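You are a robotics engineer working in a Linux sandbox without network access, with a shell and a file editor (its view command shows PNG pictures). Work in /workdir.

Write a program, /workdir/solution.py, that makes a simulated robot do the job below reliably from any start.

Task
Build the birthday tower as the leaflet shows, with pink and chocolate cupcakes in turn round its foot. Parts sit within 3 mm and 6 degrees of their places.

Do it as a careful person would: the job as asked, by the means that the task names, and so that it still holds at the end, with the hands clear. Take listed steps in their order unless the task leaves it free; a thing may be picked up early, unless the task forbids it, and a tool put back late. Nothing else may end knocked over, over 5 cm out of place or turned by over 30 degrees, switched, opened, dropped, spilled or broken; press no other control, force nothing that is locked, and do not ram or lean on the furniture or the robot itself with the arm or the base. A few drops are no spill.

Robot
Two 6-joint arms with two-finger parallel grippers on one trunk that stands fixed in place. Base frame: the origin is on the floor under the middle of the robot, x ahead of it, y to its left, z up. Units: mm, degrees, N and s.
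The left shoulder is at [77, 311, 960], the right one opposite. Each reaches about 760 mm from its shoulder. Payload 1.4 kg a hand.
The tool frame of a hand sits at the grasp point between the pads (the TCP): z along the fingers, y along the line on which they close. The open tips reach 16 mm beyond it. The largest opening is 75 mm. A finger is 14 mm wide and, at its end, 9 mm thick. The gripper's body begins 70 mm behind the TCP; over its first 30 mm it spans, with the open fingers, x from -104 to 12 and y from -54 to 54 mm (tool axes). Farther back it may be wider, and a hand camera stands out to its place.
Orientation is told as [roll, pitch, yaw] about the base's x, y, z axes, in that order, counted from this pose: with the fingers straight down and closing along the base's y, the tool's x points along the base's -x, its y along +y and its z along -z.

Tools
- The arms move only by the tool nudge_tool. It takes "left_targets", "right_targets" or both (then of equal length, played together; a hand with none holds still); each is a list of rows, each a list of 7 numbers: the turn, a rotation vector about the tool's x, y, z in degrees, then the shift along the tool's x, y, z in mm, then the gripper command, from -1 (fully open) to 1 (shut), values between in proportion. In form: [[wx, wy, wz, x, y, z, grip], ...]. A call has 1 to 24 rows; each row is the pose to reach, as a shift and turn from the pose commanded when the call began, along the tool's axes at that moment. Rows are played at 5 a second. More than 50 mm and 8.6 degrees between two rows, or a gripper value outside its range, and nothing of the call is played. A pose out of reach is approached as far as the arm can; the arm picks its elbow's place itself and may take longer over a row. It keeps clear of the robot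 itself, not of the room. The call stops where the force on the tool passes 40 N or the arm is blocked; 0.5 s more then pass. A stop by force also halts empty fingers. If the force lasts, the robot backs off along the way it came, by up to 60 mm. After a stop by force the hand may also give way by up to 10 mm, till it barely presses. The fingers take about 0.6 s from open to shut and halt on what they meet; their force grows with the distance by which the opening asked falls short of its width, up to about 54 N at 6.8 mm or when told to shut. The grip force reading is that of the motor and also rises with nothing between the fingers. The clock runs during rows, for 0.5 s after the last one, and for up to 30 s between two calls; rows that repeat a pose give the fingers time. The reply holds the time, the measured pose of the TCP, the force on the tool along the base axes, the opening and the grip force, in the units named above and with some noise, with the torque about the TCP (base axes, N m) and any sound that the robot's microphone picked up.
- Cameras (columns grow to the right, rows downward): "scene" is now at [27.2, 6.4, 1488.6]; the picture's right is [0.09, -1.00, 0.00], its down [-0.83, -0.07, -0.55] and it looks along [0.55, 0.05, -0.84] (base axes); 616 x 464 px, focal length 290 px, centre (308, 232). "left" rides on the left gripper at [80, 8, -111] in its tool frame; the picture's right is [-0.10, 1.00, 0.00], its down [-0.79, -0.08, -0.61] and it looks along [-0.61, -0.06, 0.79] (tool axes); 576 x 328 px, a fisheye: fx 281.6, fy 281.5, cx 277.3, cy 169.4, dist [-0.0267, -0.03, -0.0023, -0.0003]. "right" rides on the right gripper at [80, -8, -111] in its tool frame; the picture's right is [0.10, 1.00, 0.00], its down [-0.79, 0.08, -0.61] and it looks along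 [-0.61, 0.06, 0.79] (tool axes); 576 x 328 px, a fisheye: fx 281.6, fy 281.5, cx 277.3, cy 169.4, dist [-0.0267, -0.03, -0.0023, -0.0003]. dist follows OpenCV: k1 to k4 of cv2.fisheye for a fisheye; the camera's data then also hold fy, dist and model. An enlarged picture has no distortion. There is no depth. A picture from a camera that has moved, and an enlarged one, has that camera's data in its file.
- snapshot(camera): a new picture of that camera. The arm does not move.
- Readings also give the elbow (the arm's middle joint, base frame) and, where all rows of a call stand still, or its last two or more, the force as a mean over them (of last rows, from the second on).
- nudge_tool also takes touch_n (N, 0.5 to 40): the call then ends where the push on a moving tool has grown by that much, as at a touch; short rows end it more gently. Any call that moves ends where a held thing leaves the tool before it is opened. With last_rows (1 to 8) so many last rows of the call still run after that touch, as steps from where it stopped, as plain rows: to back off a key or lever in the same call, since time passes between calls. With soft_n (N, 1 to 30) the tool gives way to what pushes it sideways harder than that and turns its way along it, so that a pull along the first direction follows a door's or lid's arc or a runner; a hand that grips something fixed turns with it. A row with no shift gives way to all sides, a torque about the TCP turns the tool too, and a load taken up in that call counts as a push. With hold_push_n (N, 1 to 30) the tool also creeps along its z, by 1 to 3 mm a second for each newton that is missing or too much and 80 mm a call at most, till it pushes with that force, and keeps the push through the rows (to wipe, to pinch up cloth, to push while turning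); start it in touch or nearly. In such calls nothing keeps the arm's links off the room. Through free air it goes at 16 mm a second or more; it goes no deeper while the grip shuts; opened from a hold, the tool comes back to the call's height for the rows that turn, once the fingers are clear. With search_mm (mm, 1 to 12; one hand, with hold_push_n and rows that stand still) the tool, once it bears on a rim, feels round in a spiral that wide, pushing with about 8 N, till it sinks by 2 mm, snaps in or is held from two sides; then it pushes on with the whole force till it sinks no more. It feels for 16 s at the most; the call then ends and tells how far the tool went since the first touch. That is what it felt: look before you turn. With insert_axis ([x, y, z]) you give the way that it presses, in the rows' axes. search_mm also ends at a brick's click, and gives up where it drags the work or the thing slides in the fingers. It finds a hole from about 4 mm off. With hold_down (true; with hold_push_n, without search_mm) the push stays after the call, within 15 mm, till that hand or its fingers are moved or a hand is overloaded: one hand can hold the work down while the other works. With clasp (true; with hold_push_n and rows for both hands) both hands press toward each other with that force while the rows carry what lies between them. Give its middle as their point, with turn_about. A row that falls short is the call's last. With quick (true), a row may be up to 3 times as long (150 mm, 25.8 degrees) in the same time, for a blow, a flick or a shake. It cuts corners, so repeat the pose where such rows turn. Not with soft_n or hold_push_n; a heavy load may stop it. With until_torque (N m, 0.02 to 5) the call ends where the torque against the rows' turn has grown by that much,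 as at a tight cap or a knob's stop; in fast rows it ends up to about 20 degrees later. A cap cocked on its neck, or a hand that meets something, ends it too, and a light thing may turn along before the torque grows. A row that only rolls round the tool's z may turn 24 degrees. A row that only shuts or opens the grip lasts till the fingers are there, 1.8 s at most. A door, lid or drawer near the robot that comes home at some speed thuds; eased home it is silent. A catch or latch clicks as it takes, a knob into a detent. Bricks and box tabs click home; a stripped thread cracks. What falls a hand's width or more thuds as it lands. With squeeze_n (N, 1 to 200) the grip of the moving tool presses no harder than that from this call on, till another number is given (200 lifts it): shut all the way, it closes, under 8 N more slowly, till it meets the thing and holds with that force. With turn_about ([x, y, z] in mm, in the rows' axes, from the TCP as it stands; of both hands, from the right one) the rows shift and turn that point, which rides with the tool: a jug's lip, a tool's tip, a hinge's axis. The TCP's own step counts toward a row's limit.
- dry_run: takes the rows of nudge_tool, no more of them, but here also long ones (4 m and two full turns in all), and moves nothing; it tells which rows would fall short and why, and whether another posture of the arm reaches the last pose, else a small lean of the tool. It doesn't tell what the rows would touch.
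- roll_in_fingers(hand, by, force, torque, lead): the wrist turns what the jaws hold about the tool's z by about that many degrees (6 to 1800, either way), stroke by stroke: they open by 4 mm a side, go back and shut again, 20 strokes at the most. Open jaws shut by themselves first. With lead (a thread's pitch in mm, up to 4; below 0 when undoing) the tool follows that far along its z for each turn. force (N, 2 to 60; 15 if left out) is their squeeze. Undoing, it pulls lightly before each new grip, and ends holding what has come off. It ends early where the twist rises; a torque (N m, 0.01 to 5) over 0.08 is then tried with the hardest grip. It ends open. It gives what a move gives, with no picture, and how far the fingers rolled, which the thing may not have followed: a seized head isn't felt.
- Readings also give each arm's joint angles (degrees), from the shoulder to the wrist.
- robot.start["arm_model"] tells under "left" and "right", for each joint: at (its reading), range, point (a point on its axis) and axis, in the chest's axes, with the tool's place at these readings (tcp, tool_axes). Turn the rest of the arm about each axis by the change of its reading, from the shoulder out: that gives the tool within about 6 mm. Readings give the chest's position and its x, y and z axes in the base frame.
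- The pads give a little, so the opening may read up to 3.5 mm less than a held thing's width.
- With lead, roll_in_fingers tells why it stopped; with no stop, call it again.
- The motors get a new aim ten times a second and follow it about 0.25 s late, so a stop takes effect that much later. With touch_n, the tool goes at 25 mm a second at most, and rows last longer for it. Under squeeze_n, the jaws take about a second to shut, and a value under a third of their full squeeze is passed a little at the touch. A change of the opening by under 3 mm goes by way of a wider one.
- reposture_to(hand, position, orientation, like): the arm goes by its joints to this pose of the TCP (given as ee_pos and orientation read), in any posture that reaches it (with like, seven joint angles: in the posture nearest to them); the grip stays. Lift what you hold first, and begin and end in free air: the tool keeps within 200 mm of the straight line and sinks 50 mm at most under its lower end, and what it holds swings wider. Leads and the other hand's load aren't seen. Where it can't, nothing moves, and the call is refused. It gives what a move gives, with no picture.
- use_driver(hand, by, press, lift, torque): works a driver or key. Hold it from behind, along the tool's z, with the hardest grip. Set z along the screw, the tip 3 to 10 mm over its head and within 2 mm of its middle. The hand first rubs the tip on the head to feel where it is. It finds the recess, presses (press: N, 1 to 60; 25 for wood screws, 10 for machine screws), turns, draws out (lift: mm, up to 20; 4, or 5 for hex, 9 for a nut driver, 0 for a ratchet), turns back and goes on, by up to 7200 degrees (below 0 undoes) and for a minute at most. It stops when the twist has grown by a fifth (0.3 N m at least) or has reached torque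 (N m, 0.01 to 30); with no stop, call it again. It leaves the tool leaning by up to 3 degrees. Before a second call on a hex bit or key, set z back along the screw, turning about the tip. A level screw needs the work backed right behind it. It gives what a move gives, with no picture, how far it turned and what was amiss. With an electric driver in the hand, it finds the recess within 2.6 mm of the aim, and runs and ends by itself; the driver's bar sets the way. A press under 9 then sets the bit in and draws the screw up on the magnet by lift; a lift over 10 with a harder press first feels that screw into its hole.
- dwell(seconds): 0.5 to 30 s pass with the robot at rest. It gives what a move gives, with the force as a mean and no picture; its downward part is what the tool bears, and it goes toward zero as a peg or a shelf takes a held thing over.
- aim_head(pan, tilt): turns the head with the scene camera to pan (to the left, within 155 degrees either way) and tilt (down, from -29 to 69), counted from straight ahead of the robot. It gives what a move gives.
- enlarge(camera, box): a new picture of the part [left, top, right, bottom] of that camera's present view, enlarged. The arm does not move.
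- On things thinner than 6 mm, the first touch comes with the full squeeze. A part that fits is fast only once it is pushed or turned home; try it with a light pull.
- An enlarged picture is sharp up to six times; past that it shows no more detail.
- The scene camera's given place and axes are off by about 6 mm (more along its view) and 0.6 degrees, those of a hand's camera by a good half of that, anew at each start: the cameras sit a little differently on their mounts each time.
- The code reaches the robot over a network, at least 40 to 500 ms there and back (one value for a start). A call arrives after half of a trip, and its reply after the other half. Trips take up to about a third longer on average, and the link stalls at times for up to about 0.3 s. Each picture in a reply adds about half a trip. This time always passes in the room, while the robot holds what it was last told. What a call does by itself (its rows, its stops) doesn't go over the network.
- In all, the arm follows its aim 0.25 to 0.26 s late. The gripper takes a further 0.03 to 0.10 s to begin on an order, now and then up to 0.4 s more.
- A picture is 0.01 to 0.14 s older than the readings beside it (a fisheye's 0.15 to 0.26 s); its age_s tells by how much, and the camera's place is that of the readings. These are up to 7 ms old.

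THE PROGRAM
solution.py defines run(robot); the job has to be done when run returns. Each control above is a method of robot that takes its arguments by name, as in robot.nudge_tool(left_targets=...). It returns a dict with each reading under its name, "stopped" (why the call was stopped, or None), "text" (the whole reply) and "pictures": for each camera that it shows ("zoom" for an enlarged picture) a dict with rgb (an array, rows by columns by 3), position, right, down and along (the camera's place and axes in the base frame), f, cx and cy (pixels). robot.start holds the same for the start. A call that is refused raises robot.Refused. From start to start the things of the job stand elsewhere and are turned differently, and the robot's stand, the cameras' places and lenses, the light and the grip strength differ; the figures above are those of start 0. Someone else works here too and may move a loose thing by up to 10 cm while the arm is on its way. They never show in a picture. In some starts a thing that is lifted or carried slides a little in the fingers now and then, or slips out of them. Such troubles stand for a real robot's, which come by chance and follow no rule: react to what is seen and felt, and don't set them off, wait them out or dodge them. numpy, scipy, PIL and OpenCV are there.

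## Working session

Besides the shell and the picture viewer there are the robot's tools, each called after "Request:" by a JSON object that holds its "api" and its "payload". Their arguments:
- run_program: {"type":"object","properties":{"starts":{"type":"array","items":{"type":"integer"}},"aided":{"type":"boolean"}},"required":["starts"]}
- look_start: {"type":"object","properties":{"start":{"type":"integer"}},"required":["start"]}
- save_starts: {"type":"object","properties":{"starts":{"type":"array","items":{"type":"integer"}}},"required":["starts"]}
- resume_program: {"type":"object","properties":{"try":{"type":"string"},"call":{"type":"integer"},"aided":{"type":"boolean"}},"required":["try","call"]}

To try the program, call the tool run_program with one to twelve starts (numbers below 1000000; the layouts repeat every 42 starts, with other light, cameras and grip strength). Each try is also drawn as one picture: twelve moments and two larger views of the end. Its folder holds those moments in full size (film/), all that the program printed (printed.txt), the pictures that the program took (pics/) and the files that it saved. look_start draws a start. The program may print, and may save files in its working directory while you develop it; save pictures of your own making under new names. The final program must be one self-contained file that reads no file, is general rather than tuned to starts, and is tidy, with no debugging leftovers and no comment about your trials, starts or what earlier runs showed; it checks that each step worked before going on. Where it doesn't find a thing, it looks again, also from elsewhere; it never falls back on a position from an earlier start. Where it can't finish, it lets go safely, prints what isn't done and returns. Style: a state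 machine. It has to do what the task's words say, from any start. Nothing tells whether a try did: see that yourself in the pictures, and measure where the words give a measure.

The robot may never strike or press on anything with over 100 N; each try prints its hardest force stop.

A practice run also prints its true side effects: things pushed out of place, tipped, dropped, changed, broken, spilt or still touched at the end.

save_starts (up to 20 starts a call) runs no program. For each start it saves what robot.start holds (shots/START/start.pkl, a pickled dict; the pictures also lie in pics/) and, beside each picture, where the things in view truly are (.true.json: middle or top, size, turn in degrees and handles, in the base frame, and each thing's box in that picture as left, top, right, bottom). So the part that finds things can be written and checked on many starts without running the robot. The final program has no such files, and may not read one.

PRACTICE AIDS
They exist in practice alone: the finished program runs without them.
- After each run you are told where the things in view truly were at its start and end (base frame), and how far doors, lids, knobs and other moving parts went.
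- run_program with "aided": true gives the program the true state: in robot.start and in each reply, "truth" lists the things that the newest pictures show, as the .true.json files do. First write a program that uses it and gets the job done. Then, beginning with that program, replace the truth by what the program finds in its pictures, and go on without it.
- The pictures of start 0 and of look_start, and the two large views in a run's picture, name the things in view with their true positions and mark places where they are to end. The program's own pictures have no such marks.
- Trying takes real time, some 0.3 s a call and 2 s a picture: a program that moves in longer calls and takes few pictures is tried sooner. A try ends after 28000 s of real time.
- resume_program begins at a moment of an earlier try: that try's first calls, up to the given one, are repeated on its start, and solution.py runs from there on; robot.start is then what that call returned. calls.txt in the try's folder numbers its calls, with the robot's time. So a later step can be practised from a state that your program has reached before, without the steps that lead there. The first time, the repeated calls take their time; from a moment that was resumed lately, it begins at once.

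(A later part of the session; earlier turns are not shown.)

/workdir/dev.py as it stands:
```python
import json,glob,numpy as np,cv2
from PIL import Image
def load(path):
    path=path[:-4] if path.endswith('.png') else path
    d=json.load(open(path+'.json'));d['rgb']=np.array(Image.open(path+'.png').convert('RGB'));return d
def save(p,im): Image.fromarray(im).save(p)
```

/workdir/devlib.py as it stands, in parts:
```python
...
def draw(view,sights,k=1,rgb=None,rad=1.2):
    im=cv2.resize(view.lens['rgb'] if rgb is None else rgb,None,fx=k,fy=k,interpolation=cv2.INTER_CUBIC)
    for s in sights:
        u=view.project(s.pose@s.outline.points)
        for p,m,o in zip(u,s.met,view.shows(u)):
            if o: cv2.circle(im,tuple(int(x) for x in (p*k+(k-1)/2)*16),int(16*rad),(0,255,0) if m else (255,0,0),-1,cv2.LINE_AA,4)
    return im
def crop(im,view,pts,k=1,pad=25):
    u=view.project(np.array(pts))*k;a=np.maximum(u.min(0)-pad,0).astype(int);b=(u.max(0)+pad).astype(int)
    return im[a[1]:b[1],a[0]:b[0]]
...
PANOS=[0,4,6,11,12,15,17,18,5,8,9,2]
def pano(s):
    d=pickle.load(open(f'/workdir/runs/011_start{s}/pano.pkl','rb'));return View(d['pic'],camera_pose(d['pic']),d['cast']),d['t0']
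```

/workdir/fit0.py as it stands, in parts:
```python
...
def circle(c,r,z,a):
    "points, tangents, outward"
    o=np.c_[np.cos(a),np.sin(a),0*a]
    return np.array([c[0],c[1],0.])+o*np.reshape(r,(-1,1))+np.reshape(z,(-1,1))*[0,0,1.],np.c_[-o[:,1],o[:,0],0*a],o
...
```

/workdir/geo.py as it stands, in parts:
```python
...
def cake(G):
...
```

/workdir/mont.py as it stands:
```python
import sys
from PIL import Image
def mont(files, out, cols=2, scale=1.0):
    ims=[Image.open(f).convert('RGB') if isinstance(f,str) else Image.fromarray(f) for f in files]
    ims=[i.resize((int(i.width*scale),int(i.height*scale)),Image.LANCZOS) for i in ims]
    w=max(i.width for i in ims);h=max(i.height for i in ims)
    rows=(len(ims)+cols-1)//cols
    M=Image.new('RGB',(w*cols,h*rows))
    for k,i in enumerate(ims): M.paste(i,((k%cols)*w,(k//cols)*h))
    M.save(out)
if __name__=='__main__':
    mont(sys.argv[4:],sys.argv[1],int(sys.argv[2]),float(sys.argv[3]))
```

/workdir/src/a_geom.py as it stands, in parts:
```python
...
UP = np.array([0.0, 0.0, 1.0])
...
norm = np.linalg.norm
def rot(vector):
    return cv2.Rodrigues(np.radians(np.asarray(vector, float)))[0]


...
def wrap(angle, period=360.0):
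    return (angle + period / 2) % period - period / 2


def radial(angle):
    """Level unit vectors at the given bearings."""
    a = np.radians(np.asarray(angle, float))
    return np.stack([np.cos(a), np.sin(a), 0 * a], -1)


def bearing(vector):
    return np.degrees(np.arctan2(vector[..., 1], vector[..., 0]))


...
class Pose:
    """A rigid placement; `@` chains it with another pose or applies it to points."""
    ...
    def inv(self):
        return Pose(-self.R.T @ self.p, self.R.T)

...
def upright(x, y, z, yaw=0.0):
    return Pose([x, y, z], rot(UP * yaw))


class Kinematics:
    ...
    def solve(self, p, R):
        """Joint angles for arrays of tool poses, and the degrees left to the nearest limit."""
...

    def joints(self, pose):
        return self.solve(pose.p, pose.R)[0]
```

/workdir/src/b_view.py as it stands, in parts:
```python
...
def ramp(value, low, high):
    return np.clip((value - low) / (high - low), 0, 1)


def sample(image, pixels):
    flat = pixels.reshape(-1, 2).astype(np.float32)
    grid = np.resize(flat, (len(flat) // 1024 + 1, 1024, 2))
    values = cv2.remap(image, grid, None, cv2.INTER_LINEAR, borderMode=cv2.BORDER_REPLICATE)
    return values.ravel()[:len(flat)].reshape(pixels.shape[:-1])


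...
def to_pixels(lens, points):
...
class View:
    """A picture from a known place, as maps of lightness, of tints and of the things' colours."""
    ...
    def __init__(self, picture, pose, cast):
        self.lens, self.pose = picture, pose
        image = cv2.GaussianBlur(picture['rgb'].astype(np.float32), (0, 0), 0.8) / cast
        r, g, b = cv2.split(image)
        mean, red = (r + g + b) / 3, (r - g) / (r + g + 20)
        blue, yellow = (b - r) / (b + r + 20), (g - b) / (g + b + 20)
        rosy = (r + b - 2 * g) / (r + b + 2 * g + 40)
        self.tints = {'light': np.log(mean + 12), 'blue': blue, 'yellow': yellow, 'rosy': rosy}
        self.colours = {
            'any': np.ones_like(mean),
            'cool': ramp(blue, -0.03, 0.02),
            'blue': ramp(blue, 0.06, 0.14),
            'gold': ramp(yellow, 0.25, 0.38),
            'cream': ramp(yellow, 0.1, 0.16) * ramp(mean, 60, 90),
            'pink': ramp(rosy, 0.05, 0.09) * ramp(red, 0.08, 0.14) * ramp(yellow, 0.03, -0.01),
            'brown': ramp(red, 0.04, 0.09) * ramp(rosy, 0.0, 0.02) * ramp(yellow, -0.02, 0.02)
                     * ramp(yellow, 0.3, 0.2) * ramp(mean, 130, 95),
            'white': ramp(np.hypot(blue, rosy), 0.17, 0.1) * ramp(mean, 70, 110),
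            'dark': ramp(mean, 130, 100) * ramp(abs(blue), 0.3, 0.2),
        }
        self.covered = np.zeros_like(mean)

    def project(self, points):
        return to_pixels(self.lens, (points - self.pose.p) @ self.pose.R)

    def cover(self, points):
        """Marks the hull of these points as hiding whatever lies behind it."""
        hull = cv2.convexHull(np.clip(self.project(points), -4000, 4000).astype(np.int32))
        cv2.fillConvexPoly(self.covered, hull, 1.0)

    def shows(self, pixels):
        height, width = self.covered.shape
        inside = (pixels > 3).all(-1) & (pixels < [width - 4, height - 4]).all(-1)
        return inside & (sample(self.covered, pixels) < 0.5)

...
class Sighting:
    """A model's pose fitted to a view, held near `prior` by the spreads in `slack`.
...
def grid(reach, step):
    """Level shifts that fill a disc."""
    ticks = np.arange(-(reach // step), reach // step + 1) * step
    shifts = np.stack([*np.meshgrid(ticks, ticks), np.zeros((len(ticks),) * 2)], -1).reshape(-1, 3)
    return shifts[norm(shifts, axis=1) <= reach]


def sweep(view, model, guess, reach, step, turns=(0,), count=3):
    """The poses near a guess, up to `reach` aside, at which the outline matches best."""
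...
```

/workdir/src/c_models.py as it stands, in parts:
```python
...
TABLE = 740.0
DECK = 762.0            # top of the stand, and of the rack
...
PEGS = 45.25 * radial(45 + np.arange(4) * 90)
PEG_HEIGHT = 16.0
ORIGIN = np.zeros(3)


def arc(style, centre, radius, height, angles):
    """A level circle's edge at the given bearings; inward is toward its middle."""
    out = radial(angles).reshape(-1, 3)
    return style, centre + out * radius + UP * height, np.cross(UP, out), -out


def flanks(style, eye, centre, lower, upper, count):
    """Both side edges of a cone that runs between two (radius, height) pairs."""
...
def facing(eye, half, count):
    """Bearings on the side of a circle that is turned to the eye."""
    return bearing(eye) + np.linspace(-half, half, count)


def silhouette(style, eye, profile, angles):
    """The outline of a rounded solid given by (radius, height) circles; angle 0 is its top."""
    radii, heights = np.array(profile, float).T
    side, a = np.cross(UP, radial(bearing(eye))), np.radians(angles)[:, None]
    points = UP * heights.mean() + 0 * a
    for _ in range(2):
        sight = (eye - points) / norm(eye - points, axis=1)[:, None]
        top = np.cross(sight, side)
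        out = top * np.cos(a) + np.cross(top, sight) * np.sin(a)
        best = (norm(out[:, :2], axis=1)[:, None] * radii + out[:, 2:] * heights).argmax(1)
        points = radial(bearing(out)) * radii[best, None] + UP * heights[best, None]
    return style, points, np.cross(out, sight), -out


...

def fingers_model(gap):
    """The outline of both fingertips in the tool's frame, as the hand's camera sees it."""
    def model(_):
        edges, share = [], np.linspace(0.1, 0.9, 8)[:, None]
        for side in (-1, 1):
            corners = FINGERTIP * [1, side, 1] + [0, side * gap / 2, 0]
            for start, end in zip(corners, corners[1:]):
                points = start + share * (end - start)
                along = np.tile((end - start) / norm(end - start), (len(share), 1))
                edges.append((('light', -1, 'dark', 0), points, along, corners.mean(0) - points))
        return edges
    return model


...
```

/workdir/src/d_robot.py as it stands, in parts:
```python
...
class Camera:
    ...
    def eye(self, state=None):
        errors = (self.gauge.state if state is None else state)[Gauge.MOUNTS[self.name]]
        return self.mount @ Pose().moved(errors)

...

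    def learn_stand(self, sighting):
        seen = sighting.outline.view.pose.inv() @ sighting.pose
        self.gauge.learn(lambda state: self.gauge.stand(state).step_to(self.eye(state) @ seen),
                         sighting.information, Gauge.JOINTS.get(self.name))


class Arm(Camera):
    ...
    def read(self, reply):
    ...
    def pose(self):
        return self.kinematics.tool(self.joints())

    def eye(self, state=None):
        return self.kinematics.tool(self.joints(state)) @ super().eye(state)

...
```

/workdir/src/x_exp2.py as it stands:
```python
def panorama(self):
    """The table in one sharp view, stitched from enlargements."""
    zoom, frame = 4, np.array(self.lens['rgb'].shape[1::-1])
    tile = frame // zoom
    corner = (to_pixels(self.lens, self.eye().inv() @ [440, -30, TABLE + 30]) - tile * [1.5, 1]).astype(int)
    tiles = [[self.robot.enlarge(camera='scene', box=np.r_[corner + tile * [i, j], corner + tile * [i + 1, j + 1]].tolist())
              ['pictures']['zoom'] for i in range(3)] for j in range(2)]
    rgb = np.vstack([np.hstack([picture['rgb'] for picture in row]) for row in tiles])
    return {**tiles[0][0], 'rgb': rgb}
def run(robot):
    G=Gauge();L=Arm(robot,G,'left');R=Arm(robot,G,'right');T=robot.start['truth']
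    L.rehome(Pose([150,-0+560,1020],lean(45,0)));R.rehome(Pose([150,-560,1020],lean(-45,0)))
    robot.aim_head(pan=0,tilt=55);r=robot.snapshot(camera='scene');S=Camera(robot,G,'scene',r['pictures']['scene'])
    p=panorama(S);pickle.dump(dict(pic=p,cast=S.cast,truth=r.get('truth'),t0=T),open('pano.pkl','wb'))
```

View /workdir/tmp/a.png

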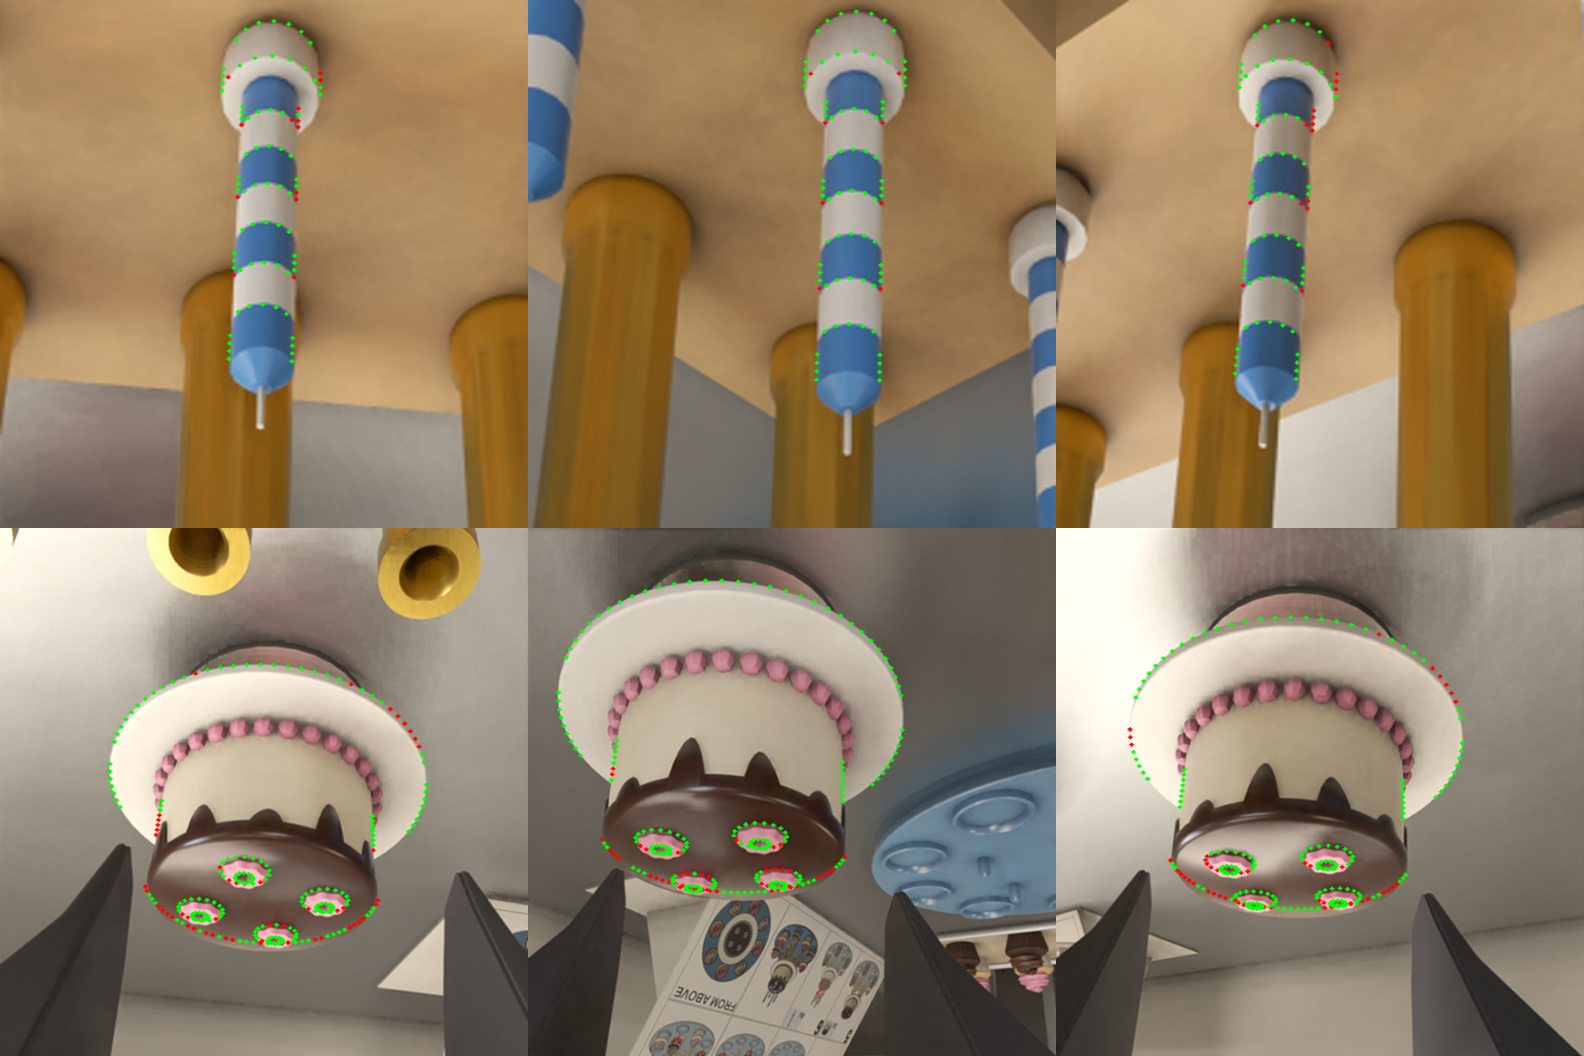

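```bash
cd /workdir && export OMP_NUM_THREADS=1 && python - <<'E'
s=open('src/c_models.py').read()
s=s.replace('''PEG_HEIGHT = 16.0
''','''PEG_HEIGHT = 16.0
PILLAR_HEIGHT = 95.0
PLATE_RADIUS, PLATE_THICKNESS = 75.3, 4.0
RISER = 785.0           # where the cake's plate rests at first
ROSETTES = 28.4 * radial(45 + np.arange(4) * 90)
ROSETTE_HEIGHT = 66.5
''')
s=s.replace('''def fingers_model''','''def pillar_model(eye):
    side = 'yellow', 1, 'any', 0.4
    edges = [flanks(side, eye, ORIGIN, (9, 14), (9, 82), 14),
             flanks(side, eye, ORIGIN, (10.4, 0.5), (10.4, 6), 2),
             flanks(side, eye, ORIGIN, (10.4, 89), (10.4, 94), 2)]
    for height, outward in ((0, -1), (PILLAR_HEIGHT, 1)):
        if (eye[2] - height) * outward > 0.15 * norm(eye):
            edges += [arc(('light', 0, 'any', 0.2), ORIGIN, 10.45, height, facing(eye, 165, 18)),
                      arc(('light', -1, 'any', 0.2), ORIGIN, 6.0, height, facing(eye, 120, 9))]
        else:
            edges.append(band(('yellow', 1, 'cream', 0.25), eye, 10.45, height, -outward, 12))
    return edges


def candle_model(eye):
    stripe, holder = ('blue', 1, 'blue', 0.15), ('yellow', -1, 'white', 0.25)
    heights = 8.4 + 7.18 * np.arange(8)
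    edges = [flanks(stripe, eye, ORIGIN, (4, low + 1), (4, low + 6.2), 4) for low in heights[::2]]
    edges += [band(stripe, eye, 4, heights[k], (-1) ** k, 5) for k in range(7)]
    return edges + [flanks(holder, eye, ORIGIN, (7, 2), (7, 8), 3), band(('light', 0, 'any', 0.25), eye, 6.1, 0, 1, 5)]


def wrapper(style, eye):
    return [flanks(style, eye, ORIGIN, (17.5, 1), (22.5, 21), 6), band(style, eye, 17.3, 0, 1, 12)]


def pink_model(eye):
    return wrapper(('yellow', 0, 'any', 0.5), eye) + [
        band(('yellow', 1, 'cream', 0.3), eye, 22.5, 22.6, 1, 22, 85),
        silhouette(('rosy', 1, 'pink', 1.1), eye, [(17.8, 34), (15.5, 40.3), (9, 47.2)], np.arange(0, 360, 13.0))]


def chocolate_model(eye):
    return wrapper(('light', -1, 'dark', 0.45), eye) + [
        band(('light', 1, 'dark', 0.5), eye, 22.5, 22.6, 1, 8),
        silhouette(('light', -1, 'dark', 1.0), eye, [(22.6, 23), (21, 28), (15.6, 40.6), (8.9, 47.4)],
                   np.arange(-100, 101, 8.0))]


def cake_model(eye):
    rim, angles = ('light', 0, 'white', 0.3), np.arange(0, 360, 5.0)
    toward = radial(angles) @ eye
    edges = [band(rim, eye, PLATE_RADIUS, 0, 1, 24, 60),
             flanks(('yellow', 1, 'any', 0.3), eye, ORIGIN, (50, 16), (50, 38), 8),
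             silhouette(('light', -1, 'dark', 0.6), eye, [(52.7, 55), (50, 60.5)], np.arange(-85, 86, 6.0))]
    if eye[2] < 80:
        return edges + [band(rim, eye, PLATE_RADIUS, PLATE_THICKNESS, -1, 24, 60)] + [
            flanks(('light', 0, 'any', 0.3), eye, peg, (4.3, -1), (4.3, -7), 4) for peg in PEGS]
    edges += [arc(rim, ORIGIN, PLATE_RADIUS, PLATE_THICKNESS, angles[abs(toward) < 0.3 * norm(eye[:2])]),
              band(('rosy', 1, 'pink', 0.8), eye, 56.3, 5.5, 1, 16, 75)]
    for rosette in ROSETTES:
        edges += [arc(('rosy', 1, 'pink', 0.6), rosette, 10.1, 63.5, np.arange(0, 360, 24)),
                  arc(('light', -1, 'any', 0.4), rosette, 3.6, ROSETTE_HEIGHT, np.arange(0, 360, 40))]
    return edges


def fingers_model''')
s=s.replace('''def silhouette''','''def band(style, eye, radius, height, inward, count, half=55):
    """The near side of a level circle, as an edge whose inward is up (+1) or down (-1)."""
    _, points, along, _ = arc(style, ORIGIN, radius, height, facing(eye, half, count))
    return style, points, along, np.tile(UP * inward, (count, 1))


def silhouette''')
s+='''class Kind:
    """A sort of part, round about its z axis, with its origin where it bears on its place.

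    `bodies` are the (radius, bottom, top) of cylinders that enclose it, `marks` the points that
    show its colour, `rest` the height at which it stands at first, and `plunge` how far it
    sinks into a place.
    """

    def __init__(self, name, model, bodies, colour, marks, rest, plunge):
        self.name, self.model, self.bodies = name, model, bodies
        self.colour, self.marks, self.rest, self.plunge = colour, np.array(marks, float), rest, plunge
        self.radius = max(body[0] for body in bodies)
        self.middle = UP * bodies[-1][2] / 2

    def hull(self, pose):
        return pose @ np.concatenate([radius * radial(np.arange(0, 360, 30)) + UP * height
                                      for radius, *ends in self.bodies for height in ends])


ICING = np.r_[9 * radial(np.arange(0, 360, 60)) + UP * 39, [UP * 45]]
PILLAR = Kind('pillar', pillar_model, [(10.5, 0, PILLAR_HEIGHT)], 'gold', UP * np.arange(6, 70, 9)[:, None], DECK, PEG_HEIGHT)
CANDLE = Kind('candle', candle_model, [(2, -17, 0), (7, 0, 9), (4, 9, 66)], 'blue', UP * np.array([[16], [30], [44], [58]]), DECK, 17)
PINK = Kind('pink cupcake', pink_model, [(19, 0, 9), (23, 9, 31), (18, 31, 43), (11, 43, 51)], 'pink', ICING, TABLE + 4, 5.2)
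CHOCOLATE = Kind('chocolate cupcake', chocolate_model, PINK.bodies, 'brown', np.r_[ICING, ICING - UP * 15], TABLE + 4, 5.2)
CAKE = Kind('cake', cake_model, [(50, -11, 0), (PLATE_RADIUS, 0, PLATE_THICKNESS), (57, 4, 11), (53, 11, 62), (39, 62, 67)],
            'brown', 45 * radial(np.arange(0, 360, 30)) + UP * 60, RISER, 11)


'''
open('src/c_models.py','w').write(s)
s=open('src/d_robot.py').read()
s=s.replace('''    def learn_stand(self''','''    def panorama(self):
        """The whole table in one sharp view, stitched from enlargements of evened brightness."""
        tile = np.array(self.lens['rgb'].shape[1::-1]) // 4
        corner = (to_pixels(self.lens, self.eye().inv() @ [480, -30, TABLE + 30]) - tile * [1.5, 1]).astype(int)
        boxes = [np.r_[corner + tile * [i, j], corner + tile * [i + 1, j + 1]] for j in range(2) for i in range(3)]
        pictures = [self.robot.enlarge(camera=self.name, box=box.tolist())['pictures']['zoom'] for box in boxes]
        tiles = [picture['rgb'] + 1.0 for picture in pictures]
        for k in (0, 2, 3, 4, 5):
            seam = tiles[k - 3][-1] / tiles[k][0] if k > 2 else tiles[1][:, -(k > 0)] / tiles[k][:, -(k == 0)]
            tiles[k] *= np.median(seam)
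        rgb = np.vstack([np.hstack(tiles[:3]), np.hstack(tiles[3:])])
        return View({**pictures[0], 'rgb': rgb}, self.eye(), self.cast)

    def learn_stand(self''')
open('src/d_robot.py','w').write(s)
E
cat > src/e_find.py <<'E'
# ---------------------------------------------------------------- finding things

STANDING = [8, 8, 1.0, 0.2, 0.2, 10]        # slack of a thing that stands on a known level
WORKSPACE = grid(640, 4) + [500, -30, 0]
WORKSPACE = WORKSPACE[abs(WORKSPACE[:, 0] - 500) < 290]


def peaks(places, scores, least, apart, count=24):
    """Indices of the best places that lie some way from each other."""
    scores, chosen = scores.copy(), []
    while len(chosen) < count and scores.max() > least:
        chosen.append(scores.argmax())
        scores[norm(places - places[chosen[-1]], axis=1) < apart] = 0
    return chosen


def colour_share(view, colour, places, marks):
    pixels = view.project(places[:, None] + marks)
    return (sample(view.colours[colour], pixels) * view.shows(pixels)).mean(1)


def best_sighting(view, model, guesses, slack, reaches=(8, 5, 3, 2)):
    return max((Sighting(view, model, guess, slack, reaches) for guess in guesses), key=lambda s: s.share)


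def spot(view, kind, places):
    """Sightings of the parts of a kind that stand upright near any of these places, best first."""
    found, turns = [], range(0, 90, 9) if kind is CAKE else (0,)
    scores = colour_share(view, kind.colour, places, kind.marks)
    for index in peaks(places, scores, 0.3, max(kind.radius, 12)):
        guesses = sweep(view, kind.model, Pose(places[index]), 9 + 0.25 * kind.radius, 2, turns, 2)
        found.append(best_sighting(view, kind.model, guesses, STANDING))
    kept = []
    for sighting in sorted(found, key=lambda s: -s.share):
        if sighting.share > 0.5 and all(norm(sighting.pose.p - s.pose.p) > max(1.8 * kind.radius, 18) for s in kept):
            kept.append(sighting)
    return kept


def spot_stand(view):
    """The stand anywhere on the table, or None."""
    places, ring = WORKSPACE + UP * DECK, radial(np.arange(0, 360, 15))
    scores = colour_share(view, 'blue', places, 122 * ring) - colour_share(view, 'blue', places, 140 * ring)
    guesses = [guess for index in peaks(places, scores, 0.3, 100, 2) for yaw in (0, 45)
               for guess in sweep(view, stand_model, upright(*places[index], yaw), 8, 2, range(0, 45, 3), 1)]
    sighting = guesses and best_sighting(view, stand_model, guesses, [20, 20, 10, 0.7, 0.7, 10], (8, 6, 4, 3, 2))
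    return sighting if sighting and sighting.share > 0.5 else None


E
cat > t1.py <<'E'
from devlib import *
ims=[]
for s in PANOS:
    v,T=pano(s);t0=time.time();S=spot_stand(v);t=T[0];tp=upright(*t['centre'][:2],DECK,t['yaw'])
    e=S.pose.p-tp.p;print(s,'stand %.2f'%S.share,e,'yaw %.1f'%wrap(S.pose.yaw-tp.yaw,90),end=' ')
    tp=upright(*tp.p,S.pose.yaw-wrap(S.pose.yaw-tp.yaw,90));v.pose=tp@S.pose.inv()@v.pose;A=[]
    for k in (PILLAR,CANDLE,PINK,CHOCOLATE,CAKE):
        F=spot(v,k,WORKSPACE+UP*k.rest);A+=F;P=np.array([t['centre'][:2] for t in T if k.name in t['name']] if k is not CAKE else [[0,0]])
        print('|',k.name[:5],*['%d/%.0f'%(f.share*100,norm(P-f.pose.p[:2],axis=1).min()) for f in F],end=' ')
    print('%.1fs'%(time.time()-t0),F and (F[0].pose.p,round(F[0].pose.yaw%90)))
    ims.append(draw(v,A)[:640,100:1700])
mont(ims[:2],'tmp/a.png',1,1)
E
python t1.py
```

```text
0 stand 0.97 [-12.17   2.05  -1.99] yaw 0.5 | pilla 89/0 88/0 85/1 85/1 | candl 58/1 | pink  51/1 | choco 100/2 100/2 98/1 98/2 58/568 | cake 71/701 10.2s (array([ 637.1 , -292.22,  783.77]), 65)
4 stand 0.98 [ 3.93  0.8  11.3 ] yaw 0.1 | pilla 94/1 94/0 93/2 92/1 | candl 65/48 62/2 61/1 58/1 | pink  68/4 | choco 100/4 100/4 96/4 94/3 | cake 75/644 10.3s (array([ 597.57, -239.81,  783.77]), 83)
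6 stand 0.91 [-1.4  -2.62 -3.87] yaw 0.4 | pilla 93/2 90/3 85/4 84/3 | candl 64/47 62/3 60/3 | pink  56/5 56/6 | choco 100/4 100/4 100/4 98/3 | cake 69/627 10.7s (array([ 557.6 , -285.94,  783.62]), 57)
11 stand 0.94 [-5.52  6.08 -3.01] yaw 1.2 | pilla 96/2 94/3 92/2 84/2 | candl 60/2 58/48 | pink  79/4 | choco 98/4 98/4 96/4 93/4 | cake 65/678 9.5s (array([ 630.71, -247.76,  783.95]), 77)
12 stand 0.91 [  0.63 -11.13  -1.36] yaw -0.2 | pilla 88/1 88/1 86/1 86/0 | candl 64/49 61/1 | pink  75/4 55/3 51/4 | choco 100/3 96/3 94/2 87/3 51/507 | cake 64/714 7.7s (array([ 656.76, -280.76,  784.36]), 4)
15 stand 0.91 [-9.38 -1.43 -7.58] yaw -0.4 | pilla 82/2 76/2 76/2 74/1 | candl 56/2 55/2 52/49 | pink  77/1 63/2 62/3 55/2 | choco 96/2 93/2 93/1 86/1 | cake 68/607 9.0s (array([ 544.03, -269.23,  784.26]), 2)
17 stand 0.97 [19.22  2.47  7.89] yaw 0.1 | pilla 88/0 88/1 80/1 78/1 | candl 64/48 60/0 | pink  64/2 59/3 51/1 | choco 100/2 98/2 98/3 91/2 | cake 69/624 8.9s (array([ 576.64, -237.56,  784.2 ]), 3)
18 stand 0.93 [ 3.92 -0.45 -9.55] yaw 0.3 | pilla 88/0 78/1 74/0 73/1 | candl 64/48 60/0 58/1 57/0 | pink  86/3 70/3 54/4 | choco 98/3 98/3 98/3 96/3 | cake 76/690 8.2s (array([ 602.31, -335.65,  784.02]), 11)
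5 stand 0.98 [ -1.89  -5.71 -22.43] yaw 0.4 | pilla 76/2 69/2 66/4 64/2 | candl 56/1 55/48 55/2 | pink  77/2 66/3 62/3 58/4 | choco 98/3 94/3 91/3 91/4 | cake 72/601 10.9s (array([ 565.34, -205.24,  783.71]), 5)
8 stand 0.91 [ 5.95 11.39 -0.31] yaw -0.2 | pilla 88/1 84/1 81/1 72/1 | candl 65/2 64/50 62/1 | pink  60/1 54/2 51/3 51/3 | choco 94/2 94/2 94/2 89/1 | cake 73/738 9.1s (array([ 647.71, -353.06,  784.13]), 70)
9 stand 0.97 [ 4.82 -9.45  6.06] yaw 0.1 | pilla 85/2 78/2 74/1 72/2 | candl 60/1 57/1 52/47 | pink  | choco 100/4 98/5 98/4 96/5 | cake 75/746 8.8s (array([ 650.65, -364.91,  783.98]), 88)
2 stand 0.97 [ 4.72 -5.79 -5.48] yaw -0.0 | pilla 88/2 78/3 78/2 73/3 | candl 57/2 | pink  74/4 71/4 68/4 68/6 | choco 96/4 96/4 91/3 86/3 | cake 64/608 9.7s (array([ 569.4 , -214.04,  784.33]), 67)
```

```bash
cd /workdir && export OMP_NUM_THREADS=1 && cat >> devlib.py <<'E'
def pano2(s):
    f=f'/workdir/tmp/pose{s}.pkl';v,T=pano(s)
    if not os.path.exists(f):
        S=spot_stand(v);t=T[0];tp=upright(*t['centre'][:2],DECK,S.pose.yaw-wrap(S.pose.yaw-t['yaw'],90))
        P=tp@S.pose.inv()@v.pose;pickle.dump((P.p,P.R),open(f,'wb'))
    v.pose=Pose(*pickle.load(open(f,'rb')));return v,T
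E
cat > t2.py <<'E'
from devlib import *
ims=[]
for s in (0,9,12,2):
    v,T=pano2(s)
    for k,n in ((PINK,2),(CANDLE,2)):
        for t in [t for t in T if k.name in t['name']][:n]:
            g=upright(*t['centre'][:2],k.rest);S=best_sighting(v,k.model,sweep(v,k.model,g,10,2),STANDING);print(round(S.share,2),S.pose.p-g.p,colour_share(v,k.colour,S.pose.p[None],k.marks))
            im=crop(draw(v,[S],4,rad=1.6),v,S.pose@S.outline.points,4);ims.append(cv2.resize(im,None,fx=300/max(im.shape),fy=300/max(im.shape)))
mont(ims,'tmp/a.png',4,1)
E
python t2.py
```

```text
0.51 [1.13 0.09 0.03] [0.81]
0.38 [9.37 8.63 0.03] [0.37]
0.59 [ 0.79 -1.17 -0.07] [0.96]
0.62 [ 0.01 -0.5  -0.04] [0.55]
0.45 [5.63 2.2  0.04] [0.88]
0.43 [4.36 1.24 0.09] [0.83]
0.58 [-0.7   0.54 -0.06] [0.49]
0.64 [-1.21  0.61 -0.  ] [0.26]
0.8 [2.62 2.64 0.06] [0.97]
0.51 [3.57 0.38 0.08] [0.87]
0.62 [ 0.25 -0.84 -0.02] [0.66]
0.63 [ 0.25 -0.13 -0.02] [0.58]
0.74 [2.99 2.08 0.07] [0.99]
0.66 [3.47 1.51 0.05] [0.89]
0.58 [-1.41  0.61 -0.02] [0.99]
0.51 [-1.61  0.79 -0.01] [0.91]
```

View /workdir/tmp/a.png

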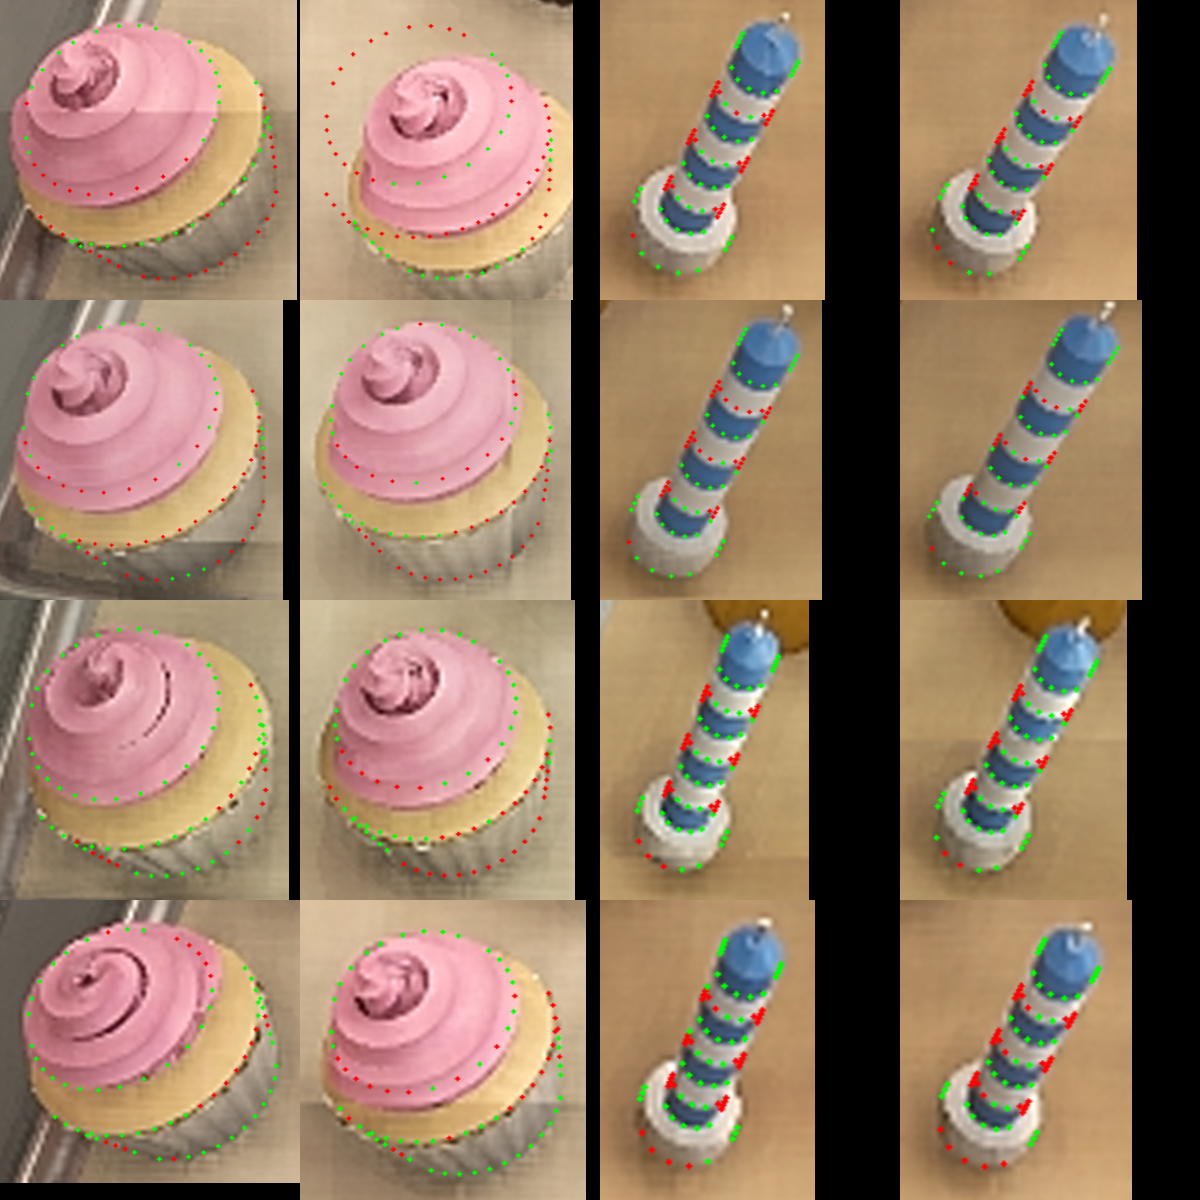

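```bash
cd /workdir && export OMP_NUM_THREADS=1 && python - <<'E'
s=open('src/c_models.py').read()
a=s.index("def wrapper");b=s.index("def cake_model")
s=s[:a]+'''def wrapper(style, eye, count):
    return [flanks(style, eye, ORIGIN, (17.5, 1), (22.5, 21), count), band(style, eye, 17.3, 0, 1, 2 * count)]


def pink_model(eye):
    return wrapper(('blue', 0, 'any', 0.6), eye, 4) + [
        band(('blue', -1, 'warm', 0.35), eye, 22.5, 22.6, 1, 26, 95),
        silhouette(('rosy', 1, 'pink', 1.3), eye, [(17.8, 32), (15.5, 40.3), (9, 47.2)], np.arange(0, 360, 13.0))]


def chocolate_model(eye):
    return wrapper(('light', -1, 'dark', 0.45), eye, 6) + [
        band(('light', 1, 'dark', 0.5), eye, 22.5, 22.6, 1, 8),
        silhouette(('light', -1, 'dark', 1.0), eye, [(22.6, 23), (21, 28), (15.6, 40.6), (8.9, 47.4)],
                   np.arange(-100, 101, 8.0))]


'''+s[b:]
s=s.replace("('yellow', 1, 'cream', 0.25)","('yellow', 1, 'warm', 0.25)")
s=s.replace("edges = [flanks(stripe, eye, ORIGIN, (4, low + 1), (4, low + 6.2), 4) for low in heights[::2]]","edges = [flanks(('blue', 1, 'cool', 0.2), eye, ORIGIN, (4, low), (4, low + 5.5), 3) for low in heights[::2]]")
s=s.replace("ORIGIN, (7, 2), (7, 8), 3)","ORIGIN, (7, 2), (7, 8), 3)")
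open('src/c_models.py','w').write(s)
s=open('src/b_view.py').read()
s=s.replace("""'cream': ramp(yellow, 0.1, 0.16) * ramp(mean, 60, 90),""","""'warm': ramp(-blue, 0.06, 0.12),""")
s=s.replace("ramp(rosy, 0.05, 0.09) * ramp(red, 0.08, 0.14)","ramp(rosy, 0.035, 0.07) * ramp(red, 0.05, 0.1)")
open('src/b_view.py','w').write(s)
s=open('devlib.py').read()
s=s.replace("""'rb'));return View(d['pic']""","""'rb'));im=d['pic']['rgb']+1.;tiles=[im[j*464:j*464+464,i*616:i*616+616] for j in range(2) for i in range(3)]
    for k in (0,2,3,4,5):tiles[k]*=np.median(tiles[k-3][-1]/tiles[k][0] if k>2 else tiles[1][:,-(k>0)]/tiles[k][:,-(k==0)])
    d['pic']['rgb']=np.clip(im,0,255).astype('u1');return View(d['pic']""")
open('devlib.py','w').write(s)
E
cat > t1.py <<'E'
from devlib import *
ims=[]
for s in PANOS:
    v,T=pano2(s);t0=time.time();print(s,end=' ');A=[]
    for k in (CANDLE,PINK,CHOCOLATE):
        F=spot(v,k,WORKSPACE+UP*k.rest);A+=F;P=np.array([t['centre'][:2] for t in T if k.name in t['name']] if k is not CAKE else [[0,0]])
        print('|',k.name[:5],*['%d/%.0f'%(f.share*100,norm(P-f.pose.p[:2],axis=1).min()) for f in F],end=' ')
    print('%.1fs'%(time.time()-t0))
    ims.append(draw(v,A)[:640,100:1700])
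mont(ims[:2],'tmp/a.png',1,1)
E
python t1.py
```

```text
0 | candl 78/1 | pink  84/1 77/1 67/2 64/3 | choco 100/2 100/2 98/2 98/1 3.4s
4 | candl 84/1 81/48 81/2 80/1 | pink  75/4 75/3 72/4 72/5 | choco 100/4 100/4 96/4 94/3 2.7s
6 | candl 85/3 77/47 77/3 | pink  77/4 72/4 71/5 65/6 | choco 100/4 100/4 100/4 98/3 3.1s
11 | candl 77/2 72/49 | pink  80/4 77/4 71/3 67/6 | choco 100/4 98/4 96/4 93/4 3.4s
12 | candl 81/49 80/1 | pink  85/4 72/3 71/4 64/4 | choco 100/3 98/3 94/2 87/3 51/507 5.0s
15 | candl 77/2 72/2 65/49 | pink  87/1 84/2 82/2 67/3 | choco 96/2 94/2 93/1 86/1 2.9s
17 | candl 78/48 77/0 | pink  91/1 82/3 81/1 81/1 | choco 100/2 100/3 98/2 91/2 3.3s
18 | candl 81/48 80/0 77/0 77/1 | pink  88/2 87/3 87/3 82/3 | choco 100/3 98/3 98/3 96/3 3.0s
5 | candl 74/1 72/48 72/2 | pink  82/3 77/3 77/3 71/4 | choco 98/3 96/3 91/3 89/3 2.7s
8 | candl 82/1 80/2 75/50 | pink  88/1 84/2 82/1 78/2 | choco 98/2 98/2 94/2 93/1 3.4s
9 | candl 77/1 75/1 61/47 | pink  87/4 72/4 70/4 60/6 | choco 100/5 100/4 98/5 98/4 3.5s
2 | candl 77/2 | pink  91/4 77/4 74/6 71/5 | choco 96/4 96/4 91/3 86/3 3.4s
```

```bash
cd /workdir && export OMP_NUM_THREADS=1 && python - <<'E'
s=open('src/c_models.py').read()
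s=s.replace("UP * np.array([[16], [30], [44], [58]])","UP * np.arange(6, 56, 3.6)[:, None]")
open('src/c_models.py','w').write(s)
s=open('src/e_find.py').read()
s=s.replace('''    scores = colour_share(view, kind.colour, places, kind.marks)
    for index in peaks(places, scores, 0.3,''','''    scores = colour_share(view, kind.colour, places, kind.marks)
    places, scores = places[scores > 0.2], scores[scores > 0.2]
    scores -= colour_share(view, kind.colour, places, kind.middle + (1.5 * kind.radius + 8) * radial(np.arange(0, 360, 30)))
    for index in peaks(places, scores, 0.15,''')
s=s.replace("while len(chosen) < count and scores.max() > least","while len(chosen) < count and (scores > least).any()").replace("count=24","count=12")
open('src/e_find.py','w').write(s)
E
sed -i 's/(CANDLE,PINK,CHOCOLATE)/(PILLAR,CANDLE,PINK,CHOCOLATE,CAKE)/' t1.py; python t1.py
```

```text
0 | pilla 98/1 98/0 93/0 85/1 | candl 81/1 80/1 78/1 75/49 | pink  78/1 75/1 62/4 62/2 | choco 100/2 100/2 98/2 98/1 | cake 73/701 8.8s
4 | pilla 94/0 93/1 93/2 88/1 | candl 84/1 81/2 81/48 80/1 | pink  75/4 72/3 72/5 72/4 | choco 100/4 100/4 96/4 94/3 | cake 77/644 7.8s
6 | pilla 96/2 92/4 92/3 88/3 | candl 85/3 80/2 77/3 77/47 | pink  77/4 72/4 71/5 65/6 | choco 100/4 100/4 100/4 98/3 | cake 76/627 6.7s
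11 | pilla 100/3 100/2 98/2 94/3 | candl 78/1 77/2 72/49 71/2 | pink  80/4 72/4 71/3 62/6 | choco 100/4 98/4 96/4 93/4 | cake 69/678 6.7s
12 | pilla 93/1 92/1 88/1 86/0 | candl 81/1 81/0 81/49 80/1 | pink  85/4 72/3 71/4 64/4 | choco 100/3 98/3 94/2 87/3 | cake 69/714 6.4s
15 | pilla 97/2 93/2 88/2 88/2 | candl 77/2 72/2 70/2 65/49 | pink  87/1 82/2 82/2 67/3 | choco 96/2 94/2 93/1 86/1 | cake 68/607 7.1s
17 | pilla 96/1 93/0 86/0 86/1 | candl 78/0 78/1 78/48 77/0 | pink  91/1 82/3 81/1 81/1 | choco 100/2 100/3 98/2 91/2 | cake 70/624 7.5s
18 | pilla 94/1 84/1 81/1 76/0 | candl 81/48 80/0 77/1 77/0 | pink  88/2 87/3 87/3 82/3 | choco 100/3 98/3 98/3 96/3 | cake 76/690 7.8s
5 | pilla 97/2 85/3 85/2 81/1 | candl 80/1 74/1 72/48 72/2 | pink  82/3 77/3 77/3 68/4 | choco 98/3 96/3 91/3 89/3 | cake 72/601 7.6s
8 | pilla 100/2 98/1 97/1 88/1 | candl 82/1 80/2 78/1 75/50 | pink  84/2 84/1 82/1 78/2 | choco 96/2 96/2 94/2 93/1 | cake 72/738 7.6s
9 | pilla 100/2 96/2 89/1 88/1 | candl 77/1 75/1 74/1 61/47 | pink  87/4 70/5 70/4 60/6 | choco 100/5 100/4 98/5 98/4 | cake 78/746 7.6s
2 | pilla 98/2 93/2 86/3 84/3 | candl 77/2 71/2 70/2 65/47 | pink  82/5 77/4 71/5 68/6 | choco 96/3 96/4 91/3 86/3 | cake 69/608 7.4s
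```

```bash
cd /workdir && export OMP_NUM_THREADS=1 && cat > src/f_space.py <<'E'
# ---------------------------------------------------------------- room to move

# The hand as balls (x, y, z, radius) in the tool's frame; a finger's y is counted from its pad.
FINGER_BALLS = np.array([[x, r, z, r] for x, z, r in [
    (4.5, 13.5, 3), (-1, 13.5, 3), (4, 6, 3.7), (-6, 6, 3.5), (3, -2, 4.3), (-6, -2, 4.3), (-16, -2, 3.5),
    (1, -12, 6), (-12, -12, 6), (-25, -14, 5), (-1, -24, 8.5), (-18, -26, 8.5), (-36, -28, 7), (-5, -40, 12.5),
    (-30, -42, 12.5), (-55, -48, 12.5), (-5, -56, 12.5), (-30, -56, 12.5), (-82, -56, 12.5)]])
BODY_BALLS = np.array([[x, y, -74, 12] for x in (-92, -69, -46, -23, 0) for y in (-28, 0, 28)] + [
    [-44, 0, -104, 29], [-44, 0, -132, 29], [-44, 0, -166, 33], [-88, 0, -98, 18],
    [88, 0, -122, 23], [58, 0, -120, 12], [30, 0, -120, 12]], float)


def hand_balls(gap):
    finger = FINGER_BALLS + [0, gap / 2, 0, 0]
    return np.r_[finger, finger * [1, -1, 1, 1], BODY_BALLS]


def block(centre, radius, bottom, top, half=(0, 0), yaw=0.0):
    """An upright obstacle: a rectangle of the given half sides, widened all round by `radius`."""
    return [*centre[:2], *radial(yaw)[:2], *half, radius, bottom, top]


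def clearance(balls, blocks):
    """The least distance from each set of balls to any block."""
    least = np.full(balls.shape[:-2], 999.0)
    for x, y, c, s, length, width, radius, bottom, top in blocks:
        dx, dy = balls[..., 0] - x, balls[..., 1] - y
        aside = np.hypot(np.maximum(abs(c * dx + s * dy) - length, 0), np.maximum(abs(c * dy - s * dx) - width, 0)) - radius
        above = np.maximum(balls[..., 2] - top, bottom - balls[..., 2])
        apart = np.hypot(np.maximum(aside, 0), np.maximum(above, 0)) + np.minimum(np.maximum(aside, above), 0)
        least = np.minimum(least, (apart - balls[..., 3]).min(-1))
    return least


def assess(kinematics, p, R, balls, blocks):
    """For arrays of tool poses: the millimetres to the nearest obstacle and the degrees to a limit."""
    joints, room = kinematics.solve(p, R)
    centres = np.concatenate([p[..., None, :] + balls[:, :3] @ R.swapaxes(-1, -2), kinematics.wrist_points(joints, p, R)], -2)
    radii = np.broadcast_to(np.r_[balls[:, 3], 38, 46][:, None], (*centres.shape[:-1], 1))
    return clearance(np.concatenate([centres, radii], -1), blocks), room


E
python - <<'E'
s=open('src/a_geom.py').read()
s=s.replace('''    def joints(self, pose):''','''    def wrist_points(self, joints, p, R):
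        """The middles of the two bulky wrist motors."""
        turns = (joints - self.zero) * self.signs
        ahead, pitch = radial(turns[..., 0]), np.radians(turns[..., 1:4].sum(-1))[..., None]
        top, back = ahead * np.cos(pitch) - UP * np.sin(pitch), ahead * np.sin(pitch) + UP * np.cos(pitch)
        wrist = p + R @ self.wrist
        return np.stack([wrist + 55 * top, wrist + norm(self.points[4] - self.points[3]) * back], -2)

    def joints(self, pose):''')
open('src/a_geom.py','w').write(s)
E
cat > t1.py <<'E'
from devlib import *
ims=[];D={}
for s in PANOS:
    v,T=pano2(s);F={k.name:[f.pose for f in spot(v,k,WORKSPACE+UP*k.rest)] for k in (PILLAR,CANDLE,PINK,CHOCOLATE,CAKE)}
    pil=np.array([p.p for p in F['pillar']]);can=np.array([p.p for p in F['candle']]);cake=F['cake'][0]
    u=pil.mean(0)-can.mean(0);rack=Pose((pil.mean(0)+can.mean(0))/2,rot(UP*bearing(u)))
    cells=grid(330,8)+[*cake.p[:2],TABLE+5];px=v.project(cells)
    v.cover(CAKE.hull(cake));v.cover(rack@np.array([[a*52,b*108,z] for a in(-1,1) for b in(-1,1) for z in(-22,0)]))
    for p in F['pillar']:v.cover(PILLAR.hull(p))
    t=v.tints;chroma=cv2.blur(np.hypot(t['blue'],1.5*t['rosy']),(5,5));bad=(sample(chroma,px)>0.11)&v.shows(px)&(cells[:,1]<cake.p[1]-90)
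    im=v.lens['rgb'].copy()
    for q in px[bad]:cv2.circle(im,tuple(q.astype(int)),2,(0,255,255),-1)
    cv2.polylines(im,[v.project(rack@np.array([[a*45,b*100,0] for a,b in((1,1),(1,-1),(-1,-1),(-1,1))])).astype(int)],True,(255,0,0))
    cc=np.array([p.p for p in F['pink cupcake']+F['chocolate cupcake']]);ax=np.linalg.svd(cc-cc.mean(0))[2][0];tray=Pose(cc.mean(0),rot(UP*bearing(ax)))
    cv2.polylines(im,[v.project(tray@np.array([[a*160,b*88,6] for a,b in((1,1),(1,-1),(-1,-1),(-1,1))])).astype(int)],True,(255,0,0))
    ims.append(im[80:660,150:1800]);D[s]=dict(pil=pil,can=can,cake=(cake.p,cake.yaw),rack=(rack.p,rack.yaw),clutter=cells[bad],stand=T[0]['centre'],cups=cc)
pickle.dump(D,open('tmp/lay.pkl','wb'));mont(ims[:6],'tmp/a.png',2,.5)
E
python t1.py
```

```text
(no output)
```

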